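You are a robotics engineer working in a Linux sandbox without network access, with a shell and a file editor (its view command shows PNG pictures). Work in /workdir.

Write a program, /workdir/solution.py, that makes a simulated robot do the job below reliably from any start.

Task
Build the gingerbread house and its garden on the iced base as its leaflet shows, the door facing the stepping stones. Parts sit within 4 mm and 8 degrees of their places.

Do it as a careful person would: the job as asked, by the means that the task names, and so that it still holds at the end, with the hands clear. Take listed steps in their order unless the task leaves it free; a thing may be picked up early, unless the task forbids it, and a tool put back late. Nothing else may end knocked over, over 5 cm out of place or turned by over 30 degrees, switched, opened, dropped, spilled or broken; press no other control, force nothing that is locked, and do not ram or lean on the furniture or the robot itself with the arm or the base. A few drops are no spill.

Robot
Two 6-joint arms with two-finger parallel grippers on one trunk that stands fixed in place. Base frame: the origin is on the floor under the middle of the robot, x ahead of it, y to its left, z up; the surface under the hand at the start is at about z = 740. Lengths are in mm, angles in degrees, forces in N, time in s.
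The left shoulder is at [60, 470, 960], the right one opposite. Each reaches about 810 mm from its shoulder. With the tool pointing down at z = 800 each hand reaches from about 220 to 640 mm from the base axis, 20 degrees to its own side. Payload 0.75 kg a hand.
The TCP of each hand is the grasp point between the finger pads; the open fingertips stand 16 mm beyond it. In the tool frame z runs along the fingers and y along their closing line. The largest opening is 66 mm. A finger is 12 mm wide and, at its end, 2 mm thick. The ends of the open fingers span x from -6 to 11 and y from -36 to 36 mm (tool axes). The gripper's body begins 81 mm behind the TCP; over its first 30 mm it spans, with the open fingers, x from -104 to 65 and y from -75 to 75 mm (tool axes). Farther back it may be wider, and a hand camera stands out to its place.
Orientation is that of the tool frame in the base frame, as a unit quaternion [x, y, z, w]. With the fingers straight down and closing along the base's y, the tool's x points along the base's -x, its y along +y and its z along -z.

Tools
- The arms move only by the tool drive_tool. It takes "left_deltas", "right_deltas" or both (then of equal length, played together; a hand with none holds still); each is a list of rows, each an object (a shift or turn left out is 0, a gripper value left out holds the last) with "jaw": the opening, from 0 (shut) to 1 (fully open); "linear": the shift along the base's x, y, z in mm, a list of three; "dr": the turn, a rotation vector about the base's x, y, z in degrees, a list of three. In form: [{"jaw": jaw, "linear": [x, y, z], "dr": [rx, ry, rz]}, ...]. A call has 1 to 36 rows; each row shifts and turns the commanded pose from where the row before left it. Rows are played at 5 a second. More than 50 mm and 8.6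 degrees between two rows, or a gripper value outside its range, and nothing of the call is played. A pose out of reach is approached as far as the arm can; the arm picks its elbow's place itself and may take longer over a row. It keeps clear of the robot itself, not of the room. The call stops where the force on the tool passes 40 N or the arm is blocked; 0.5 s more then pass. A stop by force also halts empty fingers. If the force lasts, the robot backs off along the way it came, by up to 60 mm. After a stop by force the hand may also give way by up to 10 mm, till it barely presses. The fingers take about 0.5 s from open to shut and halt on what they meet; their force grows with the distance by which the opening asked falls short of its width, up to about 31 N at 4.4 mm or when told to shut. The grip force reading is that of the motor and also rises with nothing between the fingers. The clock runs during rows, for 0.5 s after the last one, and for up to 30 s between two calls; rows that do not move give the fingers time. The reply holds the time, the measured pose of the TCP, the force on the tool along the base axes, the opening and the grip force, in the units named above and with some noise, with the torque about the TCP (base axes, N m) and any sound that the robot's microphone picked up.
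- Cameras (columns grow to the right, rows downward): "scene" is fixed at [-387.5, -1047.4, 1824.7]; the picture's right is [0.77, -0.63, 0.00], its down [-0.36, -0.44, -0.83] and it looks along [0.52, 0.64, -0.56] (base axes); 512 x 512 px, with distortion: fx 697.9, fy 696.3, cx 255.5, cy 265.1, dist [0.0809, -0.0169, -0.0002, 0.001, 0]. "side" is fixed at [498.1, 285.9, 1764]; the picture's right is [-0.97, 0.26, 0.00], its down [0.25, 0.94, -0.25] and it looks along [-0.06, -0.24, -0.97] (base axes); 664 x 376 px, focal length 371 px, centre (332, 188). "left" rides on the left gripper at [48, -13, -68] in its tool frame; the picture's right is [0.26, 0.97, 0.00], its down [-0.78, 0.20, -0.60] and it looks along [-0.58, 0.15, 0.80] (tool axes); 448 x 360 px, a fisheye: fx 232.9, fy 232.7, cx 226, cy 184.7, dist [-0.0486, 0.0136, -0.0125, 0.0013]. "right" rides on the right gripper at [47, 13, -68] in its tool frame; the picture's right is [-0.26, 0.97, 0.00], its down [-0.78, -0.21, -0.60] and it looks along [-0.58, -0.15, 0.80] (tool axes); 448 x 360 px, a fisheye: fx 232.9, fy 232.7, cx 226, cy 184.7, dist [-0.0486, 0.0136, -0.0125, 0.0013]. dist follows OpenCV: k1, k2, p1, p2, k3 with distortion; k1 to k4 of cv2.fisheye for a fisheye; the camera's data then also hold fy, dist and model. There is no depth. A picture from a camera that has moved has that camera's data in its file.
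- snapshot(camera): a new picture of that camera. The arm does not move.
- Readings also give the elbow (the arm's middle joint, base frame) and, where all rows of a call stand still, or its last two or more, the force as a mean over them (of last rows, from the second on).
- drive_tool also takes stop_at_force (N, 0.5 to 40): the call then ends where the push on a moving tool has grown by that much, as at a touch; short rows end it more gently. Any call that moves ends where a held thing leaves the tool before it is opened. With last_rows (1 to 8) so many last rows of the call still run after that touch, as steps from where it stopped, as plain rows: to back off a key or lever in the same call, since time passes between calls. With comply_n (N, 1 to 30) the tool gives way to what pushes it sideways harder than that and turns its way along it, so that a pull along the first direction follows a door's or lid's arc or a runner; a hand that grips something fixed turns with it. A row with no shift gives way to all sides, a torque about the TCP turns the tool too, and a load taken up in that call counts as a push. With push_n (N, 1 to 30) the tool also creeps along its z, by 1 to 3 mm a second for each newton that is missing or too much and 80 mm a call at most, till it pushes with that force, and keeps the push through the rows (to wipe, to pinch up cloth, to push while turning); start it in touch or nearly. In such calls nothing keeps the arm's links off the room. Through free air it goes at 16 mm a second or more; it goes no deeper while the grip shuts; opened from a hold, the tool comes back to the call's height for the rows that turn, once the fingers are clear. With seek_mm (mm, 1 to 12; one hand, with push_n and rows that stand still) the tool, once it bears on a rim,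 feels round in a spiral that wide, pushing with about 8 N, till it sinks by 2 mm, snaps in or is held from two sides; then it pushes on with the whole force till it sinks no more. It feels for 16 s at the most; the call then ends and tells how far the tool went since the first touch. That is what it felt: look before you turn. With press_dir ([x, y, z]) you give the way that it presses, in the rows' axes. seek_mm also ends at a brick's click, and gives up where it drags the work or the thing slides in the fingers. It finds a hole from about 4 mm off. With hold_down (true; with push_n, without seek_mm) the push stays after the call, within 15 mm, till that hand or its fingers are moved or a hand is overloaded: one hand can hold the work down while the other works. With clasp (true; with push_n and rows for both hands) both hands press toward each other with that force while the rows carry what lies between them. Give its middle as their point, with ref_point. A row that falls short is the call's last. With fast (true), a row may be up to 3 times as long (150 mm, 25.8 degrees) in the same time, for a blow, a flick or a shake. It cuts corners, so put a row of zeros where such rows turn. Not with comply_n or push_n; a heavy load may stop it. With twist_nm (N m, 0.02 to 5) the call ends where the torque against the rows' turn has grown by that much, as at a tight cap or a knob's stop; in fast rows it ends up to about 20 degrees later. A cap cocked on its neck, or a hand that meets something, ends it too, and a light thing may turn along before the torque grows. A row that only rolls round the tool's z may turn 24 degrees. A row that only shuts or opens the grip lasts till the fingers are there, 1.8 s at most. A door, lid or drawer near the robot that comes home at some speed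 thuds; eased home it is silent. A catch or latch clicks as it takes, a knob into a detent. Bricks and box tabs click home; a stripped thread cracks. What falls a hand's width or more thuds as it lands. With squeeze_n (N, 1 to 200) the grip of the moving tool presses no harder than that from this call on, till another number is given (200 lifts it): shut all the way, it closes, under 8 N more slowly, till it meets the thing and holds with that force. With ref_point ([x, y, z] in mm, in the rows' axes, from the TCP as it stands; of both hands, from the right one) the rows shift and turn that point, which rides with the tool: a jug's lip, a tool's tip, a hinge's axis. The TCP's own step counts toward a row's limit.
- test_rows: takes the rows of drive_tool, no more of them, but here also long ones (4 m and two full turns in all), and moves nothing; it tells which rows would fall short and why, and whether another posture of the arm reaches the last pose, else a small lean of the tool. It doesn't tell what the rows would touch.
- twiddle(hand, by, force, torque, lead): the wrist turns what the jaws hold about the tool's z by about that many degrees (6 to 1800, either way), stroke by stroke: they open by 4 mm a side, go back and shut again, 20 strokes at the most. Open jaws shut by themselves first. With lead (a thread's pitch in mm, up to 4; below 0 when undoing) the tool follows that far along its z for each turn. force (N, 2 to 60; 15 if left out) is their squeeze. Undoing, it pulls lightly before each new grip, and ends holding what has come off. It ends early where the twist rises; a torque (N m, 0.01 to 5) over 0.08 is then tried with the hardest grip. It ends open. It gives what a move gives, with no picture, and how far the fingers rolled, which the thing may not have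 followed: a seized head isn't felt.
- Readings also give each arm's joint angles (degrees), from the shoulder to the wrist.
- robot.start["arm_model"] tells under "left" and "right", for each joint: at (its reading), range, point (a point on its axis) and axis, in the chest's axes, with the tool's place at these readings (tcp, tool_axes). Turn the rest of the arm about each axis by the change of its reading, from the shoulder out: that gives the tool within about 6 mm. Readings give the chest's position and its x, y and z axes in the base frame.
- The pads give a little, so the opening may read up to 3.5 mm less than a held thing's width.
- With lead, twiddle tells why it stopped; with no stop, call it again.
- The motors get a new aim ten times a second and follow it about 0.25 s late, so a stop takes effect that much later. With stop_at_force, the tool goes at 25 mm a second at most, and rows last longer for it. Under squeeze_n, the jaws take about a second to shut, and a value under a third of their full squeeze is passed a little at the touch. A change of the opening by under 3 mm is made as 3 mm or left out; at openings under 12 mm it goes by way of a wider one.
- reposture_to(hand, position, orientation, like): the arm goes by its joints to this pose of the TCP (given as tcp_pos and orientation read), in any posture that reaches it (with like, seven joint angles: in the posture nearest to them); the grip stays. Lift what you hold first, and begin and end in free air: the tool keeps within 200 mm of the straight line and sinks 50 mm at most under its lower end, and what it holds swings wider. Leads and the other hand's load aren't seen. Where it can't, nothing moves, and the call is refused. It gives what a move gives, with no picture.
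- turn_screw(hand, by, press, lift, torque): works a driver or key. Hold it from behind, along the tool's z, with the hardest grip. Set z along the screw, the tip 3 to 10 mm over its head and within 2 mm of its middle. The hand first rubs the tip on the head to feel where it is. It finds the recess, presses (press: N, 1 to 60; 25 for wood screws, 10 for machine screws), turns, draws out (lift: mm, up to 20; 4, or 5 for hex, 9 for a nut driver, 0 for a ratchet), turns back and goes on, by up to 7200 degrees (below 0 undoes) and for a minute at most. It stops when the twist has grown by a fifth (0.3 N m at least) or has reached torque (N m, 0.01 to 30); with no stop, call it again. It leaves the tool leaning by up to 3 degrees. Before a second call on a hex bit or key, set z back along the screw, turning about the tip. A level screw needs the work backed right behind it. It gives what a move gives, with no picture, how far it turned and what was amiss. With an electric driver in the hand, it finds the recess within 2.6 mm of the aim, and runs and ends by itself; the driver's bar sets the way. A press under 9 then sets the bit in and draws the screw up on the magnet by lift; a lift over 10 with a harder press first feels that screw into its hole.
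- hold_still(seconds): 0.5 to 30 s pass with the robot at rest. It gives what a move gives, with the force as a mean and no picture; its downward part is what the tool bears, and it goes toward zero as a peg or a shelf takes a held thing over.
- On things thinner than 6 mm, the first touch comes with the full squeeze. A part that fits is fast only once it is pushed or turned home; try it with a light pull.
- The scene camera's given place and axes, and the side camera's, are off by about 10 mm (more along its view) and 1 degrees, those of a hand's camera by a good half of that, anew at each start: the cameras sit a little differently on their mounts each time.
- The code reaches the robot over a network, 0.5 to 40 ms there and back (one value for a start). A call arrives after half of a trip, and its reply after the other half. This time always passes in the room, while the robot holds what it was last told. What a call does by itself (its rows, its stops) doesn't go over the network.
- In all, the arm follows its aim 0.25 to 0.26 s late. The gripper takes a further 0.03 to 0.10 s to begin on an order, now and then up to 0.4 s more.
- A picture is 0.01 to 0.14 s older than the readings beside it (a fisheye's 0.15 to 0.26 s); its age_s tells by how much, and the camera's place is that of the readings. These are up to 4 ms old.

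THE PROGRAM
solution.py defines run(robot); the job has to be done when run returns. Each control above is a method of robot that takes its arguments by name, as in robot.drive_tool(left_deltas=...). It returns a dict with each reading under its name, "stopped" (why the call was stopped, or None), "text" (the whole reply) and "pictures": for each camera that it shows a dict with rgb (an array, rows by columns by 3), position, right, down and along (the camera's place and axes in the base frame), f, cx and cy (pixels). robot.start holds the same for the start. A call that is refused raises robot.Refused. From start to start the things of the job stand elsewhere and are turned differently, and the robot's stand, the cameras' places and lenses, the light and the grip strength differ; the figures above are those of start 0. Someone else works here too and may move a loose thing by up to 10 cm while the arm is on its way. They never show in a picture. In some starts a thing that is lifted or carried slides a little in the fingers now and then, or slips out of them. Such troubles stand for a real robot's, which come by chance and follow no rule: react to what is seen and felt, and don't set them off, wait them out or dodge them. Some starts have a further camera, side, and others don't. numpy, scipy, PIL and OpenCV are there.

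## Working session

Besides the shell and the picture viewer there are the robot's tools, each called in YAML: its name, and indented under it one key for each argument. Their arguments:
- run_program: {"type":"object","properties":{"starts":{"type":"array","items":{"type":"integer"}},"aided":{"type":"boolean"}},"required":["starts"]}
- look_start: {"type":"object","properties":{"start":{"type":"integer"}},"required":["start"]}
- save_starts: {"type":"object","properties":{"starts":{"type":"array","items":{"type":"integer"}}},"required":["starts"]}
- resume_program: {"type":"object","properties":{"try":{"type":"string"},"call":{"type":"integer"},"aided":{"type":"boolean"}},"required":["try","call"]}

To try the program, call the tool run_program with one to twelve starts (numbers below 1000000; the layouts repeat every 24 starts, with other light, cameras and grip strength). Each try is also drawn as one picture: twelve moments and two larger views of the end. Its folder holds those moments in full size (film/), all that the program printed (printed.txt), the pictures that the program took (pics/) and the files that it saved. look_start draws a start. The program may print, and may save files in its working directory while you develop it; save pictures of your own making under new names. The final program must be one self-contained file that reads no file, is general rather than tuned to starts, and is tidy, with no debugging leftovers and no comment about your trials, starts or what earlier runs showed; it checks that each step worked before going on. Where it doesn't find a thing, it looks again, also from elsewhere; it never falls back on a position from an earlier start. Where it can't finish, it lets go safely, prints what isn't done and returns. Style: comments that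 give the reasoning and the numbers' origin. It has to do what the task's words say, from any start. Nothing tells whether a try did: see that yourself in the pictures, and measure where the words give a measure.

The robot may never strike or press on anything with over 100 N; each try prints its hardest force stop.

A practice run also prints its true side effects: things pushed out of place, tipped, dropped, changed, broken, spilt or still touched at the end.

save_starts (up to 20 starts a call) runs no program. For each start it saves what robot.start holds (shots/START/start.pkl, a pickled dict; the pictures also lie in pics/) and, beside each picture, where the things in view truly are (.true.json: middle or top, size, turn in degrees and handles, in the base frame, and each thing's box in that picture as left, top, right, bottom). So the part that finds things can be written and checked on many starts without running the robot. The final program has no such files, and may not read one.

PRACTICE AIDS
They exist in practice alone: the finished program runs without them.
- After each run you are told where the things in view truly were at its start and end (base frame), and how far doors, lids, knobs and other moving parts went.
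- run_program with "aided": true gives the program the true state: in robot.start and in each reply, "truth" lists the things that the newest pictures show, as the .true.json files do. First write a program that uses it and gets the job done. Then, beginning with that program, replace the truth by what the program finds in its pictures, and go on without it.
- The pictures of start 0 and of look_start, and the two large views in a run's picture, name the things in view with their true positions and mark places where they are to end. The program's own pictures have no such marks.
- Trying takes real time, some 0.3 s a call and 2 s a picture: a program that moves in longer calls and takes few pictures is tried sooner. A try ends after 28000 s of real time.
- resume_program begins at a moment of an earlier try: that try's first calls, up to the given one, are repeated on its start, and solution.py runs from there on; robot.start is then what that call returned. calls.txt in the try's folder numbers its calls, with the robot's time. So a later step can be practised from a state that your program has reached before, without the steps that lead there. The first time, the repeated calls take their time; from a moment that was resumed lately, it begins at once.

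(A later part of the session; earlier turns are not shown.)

View /workdir/runs/044_start196/film.png

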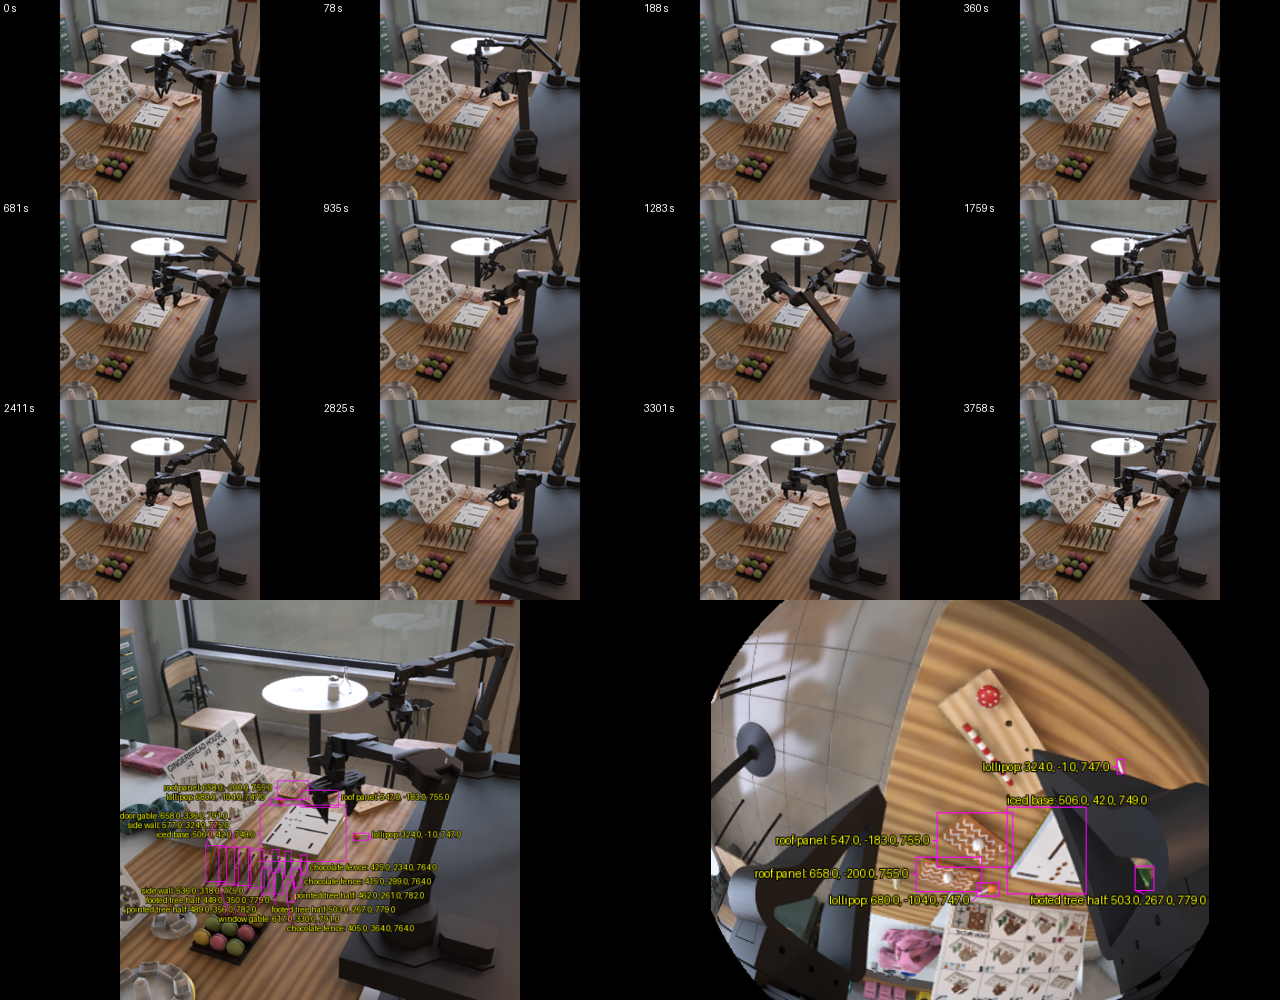

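```bash
cd /workdir/tmp; cat ../runs/044_start196/pics/010_left.json; cat data.py; python3 - <<'E'
import glob,cv2,numpy as np
F=sorted([f for f in glob.glob('../runs/044_start196/pics/*.png') if not f.split('/')[-1].startswith('000')],key=lambda f:int(f.split('/')[-1].split('_')[0]))
print(''.join(f.split('_')[-1][0] for f in F))
ims=[]
for f in F[:20]:
    im=cv2.resize(cv2.imread(f),None,fx=.8,fy=.8); cv2.putText(im,f.split('/')[-1],(4,16),0,.5,(0,255,255)); ims.append(im)
cv2.imwrite('a.png',np.vstack([np.hstack(ims[i:i+5]) for i in range(0,20,5)]))
E
```

```text
{"position": [433.4, 118.5, 1002.5], "right": [-0.4106, 0.7142, -0.5669], "down": [0.7552, 0.6148, 0.2276], "along": [0.511, -0.3347, -0.7918], "f": 232.9, "cx": 226.0, "cy": 184.7, "fy": 232.7, "dist": [-0.0486, 0.0136, -0.0125, 0.0013], "model": "fisheye", "age_s": 0.228}from vt1 import *
import glob
def raw(run):
    P=[pickle.load(open(f,'rb')) for f in sorted(glob.glob(f'/workdir/runs/{run}/log*.pkl'))]
    return {k:sum((p[k] for p in P),[]) for k in ('views','moves')}
def load(path):
    L=raw(path); out=[]
    for d in L['views']:
        p={**d['pic'],'rgb':cv2.imdecode(d['pic']['rgb'],1)}
        v=View(p,d['pose'],d['hands']); v.balance=d['balance']; v.d=d; out.append(v)
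    return out,L
def label(im,t):
    im=np.ascontiguousarray(im); cv2.putText(im,str(t),(4,14),0,.5,(0,255,255),1,cv2.LINE_AA); return im
def bgr(v): return np.uint8(v.rgb[...,::-1])
NAMES={'iced base':'base','side wall':'wall','footed tree half':'footed tree','pointed tree half':'pointed tree','door gable':'door gable','window gable':'window gable','chocolate fence':'fence','lollipop':'lollipop','roof panel':'roof','meringue stalk':'stem'}
def true_things(tr,G=np.eye(4)):
    out=[]
    for t in tr:
        k=NAMES[t['name']]; th=Thing(k,np.eye(4)); th.raw=t
        th.pose=G@flat(*t['centre'][:2],t['yaw'],t['centre'][2])@shift(*-th.middle); out.append(th)
    return out
def start_truth(k):
    import glob
    best={}
    for f in glob.glob(f'/workdir/shots/{k%24}/pics/*.true.json'):
        T=json.load(open(f))['things']
        if len(T)>len(best): best=T
    return best
def scene(run,k):
    V,L=load(f'{run}_start{k}'); tr=start_truth(k); mine=[t for t in V[-1].d['things'] if t[0]=='base'][0][1]
    G=mine@inverse(true_things(tr)[0].pose); return V,true_things(tr,G),G
def recal(V):
    "early views get the final calibration"
    for v in V:
        last=[w for w in V if w.d['arm']==v.d['arm']][-1].d
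        v.pose=Chain(v.d['arm']).forward(v.d['reading']+last['zero'])@last['mount']; v.balance=last['balance']
def mosaic(views,level=TABLE,cell=1.6,others=(),f=lambda v:v.rgb[...,::-1]):
    xs,ys=span(150,860,cell),span(-600,560,cell)
    ground=np.stack(np.broadcast_arrays(xs[::-1,None],ys[::-1],level),-1); tot=1e-9; acc=0
    for v in views:
        c=ground[::4,::4]; w=((v.eye[2]-level)*250/norm(c-v.eye)**2)**4*v.shows(c.reshape(-1,3),others).reshape(c.shape[:2])
        w,px=(cv2.warpAffine(np.float32(a),np.eye(2,3)*4,ground.shape[1::-1],borderMode=cv2.BORDER_REPLICATE) for a in (w,v.project(c)))
        w=w**2; tot=tot+w[...,None]; acc=acc+w[...,None]*sample(np.ascontiguousarray(f(v)),px)
    return np.uint8(acc/tot)
STEM={k:(860-2*(y-356*(k//3)),560-2*(x-581*(k%3))) for k,(x,y) in enumerate([(441,189),(883,237),(1419,286),(406,459),(1010,438),(1560,603),(285,986),(1045,823),(1614,964),(452,1331),(1016,1172),(1578,1318)])}
def zoom(v,im,P,r=20,k=4):
    p=v.project(np.array([P],float))[0]; return cv2.resize(cv2.getRectSubPix(im,(2*r,2*r),(float(p[0]),float(p[1]))),None,fx=k,fy=k,interpolation=cv2.INTER_NEAREST)
llllrrrrrrrrrllllrrrrrrrrrllllrrrrrrrrrllllrrrrrrrrrllllrrrrrrrrrllllrrrrrrrrrllllrrrrrrrrrllllrrrrrrrrrllllrrrrrrrrrllllrrrrrrrrrllllrrrrrrrrrllllrrrrrrrrrllllrrrrrrrrrllllrrrrrrrrrllllrrrrrrrrrllllrrrrrrrrrllllrrrrrrrrrllllrrrrrrrrrllllrrrrrrrrrllllrrrrrrrrrllllrrrrrrrrrllllrrrrrrrrrllllrrrrrrrrrllllrrrrrrrrrllllrrrrrrrrrllllrrrrrrrrrllllrrrrrrrrrllllrrrrrrrrrllllrrrrrrrrrllllrrrrrrrrrllllrrrrrrrrrllllrrrrrrrrrllllrrrrrrrrrllllrrrrrrrrrllllrrrrrrrrrllllrrrrrrrrrllllrrrrrrrrrllllrrrrrrrrrllllrrrrrrrrrllllrrrrrrrrr
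```

View /workdir/tmp/a.png

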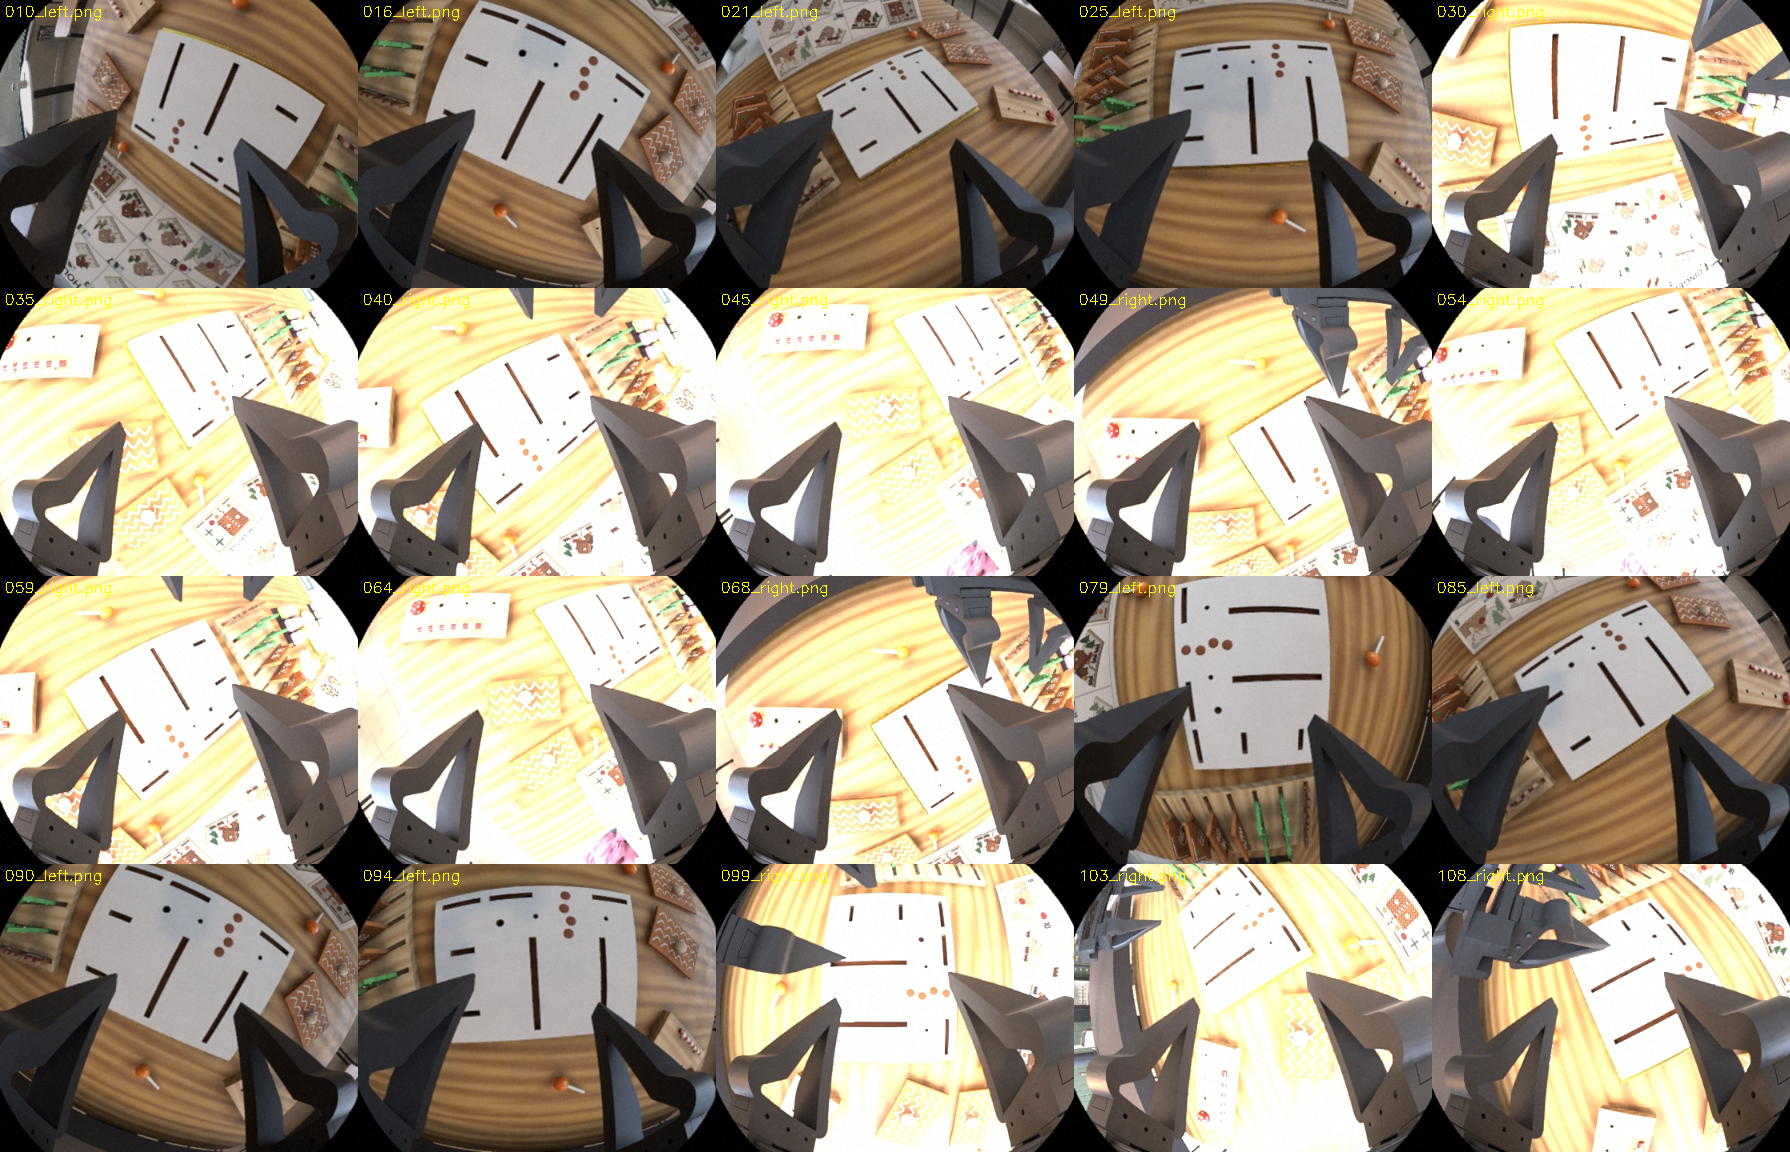

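```bash
cd /workdir; ls; ls runs | tail -20; md5sum solution.py final_v12.py; ls runs/044_start196 runs/044_start196/pics | head -40
```

```text
build.py
final_v12.py
note.txt
pics
runs
shots
solution.py
src
src_v1
src_v10
src_v11
src_v12
src_v2
src_v3
src_v4
src_v5
src_v6
src_v7
src_v8
src_v9
start0
tmp
042_start192
042_start193
043_start181
043_start182
043_start183
043_start184
043_start185
043_start186
043_start187
043_start188
043_start189
044_start190
044_start191
044_start194
044_start195
044_start196
044_start197
044_start198
044_start199
044_start200
3d58020c546c0072b40f99f9f98de83b  solution.py
3d58020c546c0072b40f99f9f98de83b  final_v12.py
runs/044_start196:
calls.txt
film
film.png
pics
printed.txt
solution.py

runs/044_start196/pics:
000_left.json
000_left.png
000_right.json
000_right.png
000_scene.json
000_scene.png
000_side.json
000_side.png
010_left.json
010_left.png
016_left.json
016_left.png
021_left.json
021_left.png
025_left.json
025_left.png
030_right.json
030_right.png
035_right.json
035_right.png
040_right.json
040_right.png
045_right.json
045_right.png
049_right.json
049_right.png
054_right.json
054_right.png
059_right.json
059_right.png
064_right.json
```

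```bash
cd /workdir; cat src/e_vision.py
```

```text
# ---------------------------------------------------------------------------------------------
# Pictures
# ---------------------------------------------------------------------------------------------

# A colour is a list of limits (a, b, l, c): each asks that a ln(R/G) + b ln(G/B) + l ln(G/level)
# + c be positive, and is met in full at 0.5. `level` is the green of the table in that picture.
COLOURS = {
    'white': [(0, -1.3, 1.3, 0.2)],
    'sugar': [(-3, -3, 1, 1.0)],
    'wood': [(-3, -3, 0.6, 1.7), (0, 6, 0, -0.6), (5, 0, 0, 0.3), (0, 0, 1.5, 1.5)],
    'ginger': [(9, -5, 0, -1.1), (7, 0, 0, -1.8), (-2, 2, 0, 1.0)],
    'green': [(-4, 1, 0, -0.7)],
    'cocoa': [(10, -7, -0.5, -0.9), (0, -4, -1.5, 1.8), (6, 0, 0, -0.5)],
    'orange': [(4, 2.5, 1.2, -2.9), (-2, 3, 0, 0.3)],
    'red': [(3, -3, 0, -0.75)],
    'cream': [(-5, -2, 0.3, 1.25), (0, 10, 0, -0.35), (8, 0, 0, 0.8), (0, 0, 2, 1.6)],
}
COLOURS.update(paper=COLOURS['sugar'], glaze=COLOURS['orange'], gloss=COLOURS['cocoa'])
# Small pale or glossy things take on the tint of what is near: grey by the fingers, tan by the
# table. Any change of colour counts as their edge.
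FICKLE = ('cream', 'paper', 'glaze', 'gloss')


class View:
    """One picture of a hand camera, with the camera's pose (x right, y down, z along)."""
    FIELD = 57.0   # degrees off the axis at which the fisheye's round picture ends

    def __init__(self, picture, pose, hands):
        self.rgb, self.pose, self.hands = np.float32(picture['rgb']), pose, hands
        self.focal = np.array([picture['f'], picture['fy']])
        self.middle = np.array([picture['cx'], picture['cy']])
        self.lens = [*picture['dist'][3::-1], 1.0]
        self.balance = np.ones(3, np.float32)
        self.maps = {}
        self.heeded = None   # else 0 for the pixels that are to be left out, 1 for the others

    @property
    def eye(self):
        return self.pose[:3, 3]

    def project(self, points):
        local = (points - self.eye) @ self.pose[:3, :3]
        sideways = norm(local[..., :2]) + 1e-9
        angle = np.minimum(np.arctan2(sideways, local[..., 2]), 1.3)
        scale = angle * np.polyval(self.lens, angle ** 2) / sideways
        return local[..., :2] * scale[..., None] * self.focal + self.middle

    def frames(self, points):
        """Which points fall within the picture, a few pixels from its border."""
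        pixels = self.project(points)
        return ((angle_between(points - self.eye, self.pose[:3, 2]) < self.FIELD)
                & (pixels > 4).all(-1) & (pixels < np.array(self.rgb.shape[1::-1]) - 5).all(-1))

    def shows(self, points, things=()):
        return self.frames(points) & in_sight(self.eye, points, self.hands, things)

    def for_kind(self, kind, things):
        """This view as it serves to find a kind among things: for a fence, without their slots."""
        if kind != 'fence':
            return self
        view, heeded = copy.copy(self), np.ones(self.rgb.shape[:2], np.float32)
        for thing in things:
            for rim in DARK.get(thing.kind, ()):
                cv2.fillPoly(heeded, [np.int32(np.round(self.project(apply(thing.pose, rim))))], 0)
        view.heeded = cv2.erode(heeded, np.ones((3, 3)))
        return view

    def heeds(self, pixels):
        return 1.0 if self.heeded is None or not len(pixels) else sample(self.heeded, pixels)

    def tints(self):
        """ln(R/G), ln(G/B) and ln(G/level) for each pixel; the 6 keeps dark grain quiet."""
        logs = np.log(cv2.GaussianBlur(self.rgb, (0, 0), 0.6) * self.balance + 6)
        red, green, blue = np.moveaxis(logs, -1, 0)
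        wooden = (green - blue > 0.25) & (red - green > 0.15) & (red - green < 0.5)
        level = np.percentile(green[wooden], 60) if wooden.mean() > 0.01 else np.log(110)
        return np.dstack([red - green, green - blue, green - level])

    def likeness(self, colour):
        """How much each pixel looks like that colour, from 0 to 1."""
        if 'tints' not in self.maps:
            self.maps['tints'] = self.tints()
        if colour not in self.maps:
            limits = np.float32(COLOURS[colour])
            worst = (self.maps['tints'] @ limits[:, :3].T + limits[:, 3]).min(-1)
            self.maps[colour] = np.clip(worst + 0.5, 0, 1)
        return self.maps[colour]

    def slope(self, colour, blur):
        """The gradient of the blurred likeness, scaled to 1 across a clean edge.

        For a FICKLE colour any change counts: this gives its gradient's xx, 2 xy and yy.
        """
        image = np.log(self.rgb + 20) if colour in FICKLE else self.likeness(colour)
        channels = np.atleast_3d(image).shape[2]
        heeded = 1.0 if self.heeded is None else cv2.merge([self.heeded] * channels)
        smooth = cv2.GaussianBlur(image * heeded, (0, 0), blur)
        if self.heeded is not None:
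            smooth /= cv2.GaussianBlur(heeded, (0, 0), blur) + 1e-3
        x, y = (heeded * cv2.Sobel(smooth, -1, k, 1 - k, ksize=1, scale=1.25 * np.hypot(blur, 1))
                for k in (1, 0))
        if colour not in FICKLE:
            return cv2.merge([x, y])
        products = cv2.merge([(x * x).sum(-1), 2 * (x * y).sum(-1), (y * y).sum(-1)])
        size = np.sqrt(products[..., :1] + products[..., 2:]) + 1e-6
        return products / size / (size + 0.4)


def in_sight(eye, points, balls, things):
    """Which points the eye sees past the balls (the arms) and the things."""
    reach = norm(eye - points)
    way = (eye - points) / reach[:, None]
    centres = balls[:, :3] - eye
    depth = np.clip(-way @ centres.T, 0, reach[:, None])
    miss = (centres ** 2).sum(1) + depth * (depth + 2 * way @ centres.T)
    free = (miss > (balls[:, 3] + 1) ** 2).all(1)
    steps = np.r_[span(1.5, 30, 1.5), span(34, 150, 4)]   # finer than the thinnest plate
    for thing in things:
        nearest, size = np.clip(((thing.centre - points) * way).sum(1), 0, reach), norm(thing.size)
        rays = np.flatnonzero(free & (norm(points + nearest[:, None] * way - thing.centre) < size))
        if len(rays):
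            gone = np.minimum(np.maximum(nearest[rays, None] - size, 0) + steps, reach[rays, None])
            marched = points[rays, None] + way[rays, None] * gone[..., None]
            free[rays] = (thing.distance(marched, 0.5) > -0.3).all(1)
    return free


def sample(image, pixels):
    pixels = np.float32(pixels)
    return cv2.remap(image, pixels[..., 0], pixels[..., 1], cv2.INTER_LINEAR,
                     borderMode=cv2.BORDER_REPLICATE)


def showing(edges, eye):
    """The edge samples that face an eye: their points, the ways out across them, their courses."""
    points, first, second, bevel = np.split(edges, (3, 6, 9), axis=1)
    sight = unit(eye - points)
    a, b = (first * sight).sum(1, keepdims=True), (second * sight).sum(1, keepdims=True)
    out = unit(np.sign(a) * (a * second - b * first))
    keep = np.where(bevel == PAINTED, a > 0.3, a * b < 0)[:, 0]
    cut = np.minimum(*((normal * out).sum(1, keepdims=True) for normal in (first, second)))
    points = points - np.maximum(bevel, 0) * cut * out
    return points[keep], out[keep], unit(np.cross(out, sight))[keep]


class Trace:
    """Where one colour's edges of a thing should lie in one view, and how they move with it."""

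    def __init__(self, view, colour, edges, thing, pivot, others):
        self.view, self.colour = view, colour
        points, out, course = showing(edges, apply(inverse(thing.pose), view.eye))
        points = apply(thing.pose, points)
        out, course = out @ thing.pose[:3, :3].T, course @ thing.pose[:3, :3].T
        seen = view.shows(points + 0.8 * out, [thing, *others])
        if len(points):
            seen &= np.ravel(view.heeds(view.project(points)[None])) > 0.5
        points, out, course = points[seen], out[seen], course[seen]
        self.points, self.pixels = points, view.project(points)
        self.course = unit(view.project(points + 0.1 * course) - self.pixels)
        self.out = self.course[:, ::-1] * [1, -1]
        self.out *= np.sign(((view.project(points + 0.1 * out) - self.pixels) * self.out).sum(1)
                            )[:, None]
        axes = pivot[:3, :3].T[:, None]
        levers = np.radians(np.cross(axes, points - pivot[:3, 3]))
        moves = np.concatenate([axes + 0 * points, levers])
        self.motion = (view.project(points + 0.1 * moves) - self.pixels) / 0.1   # (6, n, 2)

    def agreement(self, steps, slope):
        """For each small step of the thing, the colour's summed fall across the edges."""
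        pixels = self.pixels + np.tensordot(steps, self.motion, 1)
        x, y = np.float32(self.out.T)
        weights = np.c_[x * x, x * y, y * y] if self.colour in FICKLE else -np.c_[x, y]
        return (sample(slope, pixels) * weights).sum((1, 2))

    def offsets(self, reach):
        """Pixels outward to the likeliest edge on each sample's normal, and how sure each is."""
        ticks = span(-reach - 2, reach + 2, 0.5)
        line = self.pixels[:, None] + ticks[:, None] * self.out[:, None]
        rgb = sum(sample(self.view.rgb, line + k * self.course[:, None]) for k in (-1, 0, 1)) / 3
        like = sample(self.view.likeness(self.colour), line)
        contrast = norm(rgb[:, 3:] - rgb[:, :-3])   # over 1.5 px, about the lens's blur
        contrast = (contrast[:, 1:] + contrast[:, :-1])[:, 2:-2] / 2
        inner, outer = like[:, :-8] / 2 + like[:, 1:-7] / 2, like[:, 8:] / 2 + like[:, 7:-1] / 2
        # The colour should end here; a mere change of shade within it counts for less.
        fitting = np.clip(0.25 * inner + 1.5 * (inner - outer), 0.6 * (self.colour in FICKLE), 1)
        fitting *= self.view.heeds(line[:, 4:-4])
        best = np.clip((np.sqrt(contrast) * fitting).argmax(1), 1, contrast.shape[1] - 2)
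        rows = np.arange(len(best))
        for _ in range(2):   # the colours choose the edge, the contrast's peak places it
            best = np.clip(best - 1 + np.argmax([contrast[rows, best + k] for k in (-1, 0, 1)], 0),
                           1, contrast.shape[1] - 2)
        before, peak, after = (contrast[rows, best + k] for k in (-1, 0, 1))
        fraction = 0.5 * (before - after) / np.minimum(before - 2 * peak + after, -1e-6)
        sure = fitting[rows, best] * np.clip(peak / 20 - 0.25, 0, 1) * (np.abs(fraction) <= 0.5)
        return ticks[4:-4][best] + 0.5 * np.clip(fraction, -0.5, 0.5), sure


class Fit:
    """A thing's pose, fitted to pictures from a guess.

    `spread` tells how far off the guess may be, as six deviations along and about the axes of
    `pivot`. The result has `pose`, `count` (edge samples in sight), `share` (of them that lie
    on a fitting edge), `match` (how well that bears the pose out) and `information` (what the
    pictures tell of the six values).
    """

    def __init__(self, kind, guess, views, spread, others=(), pivot=None, edges=None):
        self.thing, self.guess, self.views, self.others = Thing(kind, guess), guess, views, others
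        self.pivot, self.edges = guess if pivot is None else pivot, edges or EDGES[kind]
        self.spread, self.step = np.array(spread, float), np.zeros(6)
        self.information = np.zeros((6, 6))
        self.sights = [view.for_kind(kind, others) for view in views]
        self.search()
        for reach in (3.0, 2.0, 1.5):
            self.refine(reach)
        self.thing.pose = self.pose

    @property
    def pose(self):
        return self.pivot @ nudge(self.step) @ inverse(self.pivot) @ self.guess

    @property
    def evidence(self):
        """A third of the samples find some edge by chance; what counts is how many more do."""
        return (self.match - 0.35) * self.count

    def traces(self):
        self.thing.pose = self.pose
        pivot = self.pivot @ shift(*self.step[:3])
        traces = [Trace(view, colour, edges, self.thing, pivot, self.others)
                  for view in self.sights for colour, edges in self.edges.items()]
        return [trace for trace in traces if len(trace.pixels)]

    def search(self):
        """Try many steps, then ever closer ones around the best, on ever sharper pictures."""
        random = np.random.default_rng(0)
        for blur, shares in ((3.0, (1.0, 0.45, 0.25)), (1.2, (0.2, 0.1, 0.05))):
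            traces, best = self.traces(), np.zeros((1, 6))
            count = sum(len(trace.pixels) for trace in traces)
            if not count:
                return
            slopes = [trace.view.slope(trace.colour, blur) for trace in traces]
            for share in shares:
                size = 1200 if share == 1 else 300
                steps = np.vstack([best, best[random.integers(len(best), size=size)]
                                   + random.normal(size=(size, 6)) * self.spread * share])
                score = sum(t.agreement(steps, slope) for t, slope in zip(traces, slopes)) / count
                score -= 0.003 * (((self.step + steps) / self.spread) ** 2).sum(1)
                best = steps[np.argsort(-score)[:12]]
            self.step = self.step + best[0]

    def refine(self, reach):
        traces = self.traces()
        colours = np.array([trace.colour for trace in traces for _ in trace.pixels])
        self.count, self.share, self.match = len(colours), 0.0, 0.0
        if self.count < 8:
            return
        offsets, sure = np.hstack([trace.offsets(reach) for trace in traces])
        rates = np.hstack([(trace.motion * trace.out).sum(-1) for trace in traces]).T
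        prior, change = np.diag(self.spread ** -2), np.zeros(6)
        for _ in range(6):
            # Errors of neighbouring samples go together, so each counts as if good to 0.6 px.
            weights = sure / (1 + ((offsets - rates @ change) / (0.35 * reach)) ** 2) / 0.6 ** 2
            self.information = rates.T @ (rates * weights[:, None])
            change = np.linalg.solve(self.information + prior,
                                     rates.T @ (weights * offsets) - prior @ self.step)
        self.step = self.step + change
        hits = np.minimum(2 * sure, 1) * (np.abs(offsets - rates @ change) < 1.0)
        self.match = self.share = hits.mean()
        if self.thing.kind == 'lollipop':   # its ball fits any pose: the stick has to show as well
            self.match = min(hits[colours == colour].sum() / max((colours == colour).sum(), 20)
                             for colour in self.edges)


def stick_scores(view, balls, ways, things):
    """How well a view shows a stick that runs from each ball that way: as a pale band with an edge
    on either side, which stops at the stick's end or where it enters the icing.
    """
    length = np.minimum((balls[:, 2:] - TABLE - BASE_TOP) / np.maximum(-ways[:, 2:], 0.01), BALL)
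    ticks = np.hstack([14 + (length - 16) * np.linspace(0, 1, 19), length + span(3, 9, 2)])
    points = balls[:, None] + ticks[..., None] * ways[:, None]
    middle, sideways = view.project(points), unit(np.cross(ways[:, None], points - view.eye))
    out = view.project(points + STICK_RADIUS * sideways) - middle
    logs, product = np.log(cv2.GaussianBlur(view.rgb, (0, 0), 0.6) + 20), 1.0
    for side in (out, -out):
        outer, inner = (sample(logs, middle + side + k * unit(side)) for k in (0.6, -0.6))
        product = product * norm(outer - inner) / (norm(outer - inner) + 0.15)
    pale = np.minimum(2 * sample(view.likeness('paper'), middle), 1)
    band = np.sqrt(product) * pale - 0.12   # that much comes of the grain alone
    abreast = norm(np.cross(ways, unit(balls - view.eye)))[:, None]   # else its ball hides it
    seen = view.frames(points) & (ticks * abreast > BALL_RADIUS + 1)
    seen &= in_sight(view.eye, points[0], np.zeros((0, 4)), things)   # the first is the likeliest
    return (band * seen) @ np.r_[np.ones(19), np.full(4, -1.5)] / 19


def find_stick(views, pose, things):
    """A lollipop's pose from a guess that is good for its ball, and how well each view shows it."""
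    random, first = np.random.default_rng(0), -pose[:3, 2]
    ways = unit(first + random.normal(size=(6000, 3)) * np.geomspace(0.05, 2, 6000)[:, None])
    shifts = np.zeros_like(ways)
    for spread in (0.05, 0.025, 0.012, 0.006, 0):
        balls = pose[:3, 3] + shifts
        scores = np.array([stick_scores(view, balls, ways, things) for view in views])
        doubt = 0.006 / len(views) * np.minimum(angle_between(ways, first), 40)
        best = np.argsort(doubt + 0.01 * norm(shifts) ** 2 - scores.sum(0))[:16]
        # The best stay, and others are drawn near them: turned about the ball or about the end.
        picks, changes = np.r_[best, random.choice(best, 500)], random.normal(size=(2, 516, 3))
        about_ball, about_end = changes * spread * (np.arange(516) >= 16)[:, None]
        shifts = shifts[picks] + 15 * about_end
        ways = unit(ways[picks] + about_ball - 0.37 * about_end)
    return swung(pose, pose[:3, 3] + shifts[0], -ways[0]), scores[:, best[0]]


def mosaic(views, colours, ground, others=()):
    """The likeness to each colour at a level grid of points, from the views that show it best."""
    coarse = ground[::4, ::4]
    total, maps = 1e-12, np.zeros((len(colours), *ground.shape[:2]), np.float32)
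    for view in views:
        # Near and steep views show the most, and smear upright things the least.
        weight = ((view.eye[2] - coarse[..., 2]) * 250 / norm(coarse - view.eye) ** 2) ** 8
        weight *= view.shows(coarse.reshape(-1, 3), others).reshape(weight.shape)
        weight, pixels = (cv2.warpAffine(np.float32(a), np.eye(2, 3) * 4, ground.shape[1::-1],
                                         borderMode=cv2.BORDER_REPLICATE)
                          for a in (weight, view.project(coarse)))
        total = total + weight
        maps += weight * [sample(view.likeness(colour), pixels) for colour in colours]
    return maps / total


def sweep(kind, rest, views, others=(), count=3, allowed=None):
    """Likely poses, best first, for a thing that lies as in pose `rest`, anywhere on the table.

    The views are laid onto the level of its edges and matched with those edges at every yaw.
    `allowed` tells for a grid of points where the thing's middle may be.
    """
    thing = Thing(kind, rest)
    size, rest = norm(thing.size), moved(rest, thing.centre * [-1, -1, 0])
    cell = 3.0 if size > 90 else 2.0 if size > 60 else 1.6
    marks, is_round = {}, kind in ROUND and abs(rest[2, 2]) > 0.99
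    for colour, edges in EDGES[kind].items():
        if is_round:   # of its rims only the widest stands out from above
            edges = edges[norm(edges[:, :2]) > 0.8 * thing.size[0]]
        points, out, _ = showing(edges, apply(inverse(rest), rest[:3, 3] + [30, 20, 3000]))
        if len(points):
            marks[colour] = apply(rest, points), out @ rest[:3, :3].T
    level = np.median(np.vstack([points for points, _ in marks.values()])[:, 2])
    ground = np.stack(np.broadcast_arrays(span(150, 850, cell), span(-560, 540, cell)[:, None],
                                          level), -1)
    maps = [cv2.GaussianBlur(image, (0, 0), 0.8) for image in mosaic(views, marks, ground, others)]
    half = int(size / cell) + 6
    best, best_yaw = np.zeros(ground.shape[:2], np.float32), np.zeros(ground.shape[:2])
    for yaw in [0] if is_round else np.linspace(0, 360, int(2.6 * size / cell), endpoint=False):
        score = 0.0
        for image, (points, out) in zip(maps, marks.values()):
            stencil = np.zeros((2 * half + 1,) * 2, np.float32)
            for cells, weight in ((-1, 1.0), (1, -0.5), (3, -0.5)):
                spots = np.int32(np.round(apply(turn(2, yaw), points / cell + cells * out))) + half
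                np.add.at(stencil, (spots[:, 1], spots[:, 0]), weight / len(spots) / len(marks))
            score = score + cv2.filter2D(image, -1, stencil)
        best_yaw[score > best], best = yaw, np.maximum(best, score)
    if allowed:
        best *= allowed(ground)
    poses = []
    while len(poses) < count and best.max() > 0.04:
        row, column = np.unravel_index(best.argmax(), best.shape)
        poses.append(flat(*ground[row, column, :2], best_yaw[row, column], 0) @ rest)
        cv2.circle(best, (int(column), int(row)), int(min(size / 2, 30) / cell) + 2, 0, -1)
    return poses


def agreements(kind, poses, views, blur):
    """For poses that are turned much alike: how many edge samples the views bear out."""
    scores, middle = np.zeros(len(poses)), poses[len(poses) // 2]
    for view in views:
        for colour in set(EDGES[kind]) - set(FICKLE):
            points, out, _ = showing(EDGES[kind][colour], apply(inverse(middle), view.eye))
            spots = apply(poses, points)
            seen = view.frames(spots)
            if seen.any():
                pixels = view.project(spots)
                out = unit(view.project(apply(poses, points + 0.1 * out)) - pixels)
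                scores -= (seen * (sample(view.slope(colour, blur), pixels) * out).sum(-1)).sum(1)
    return scores
```

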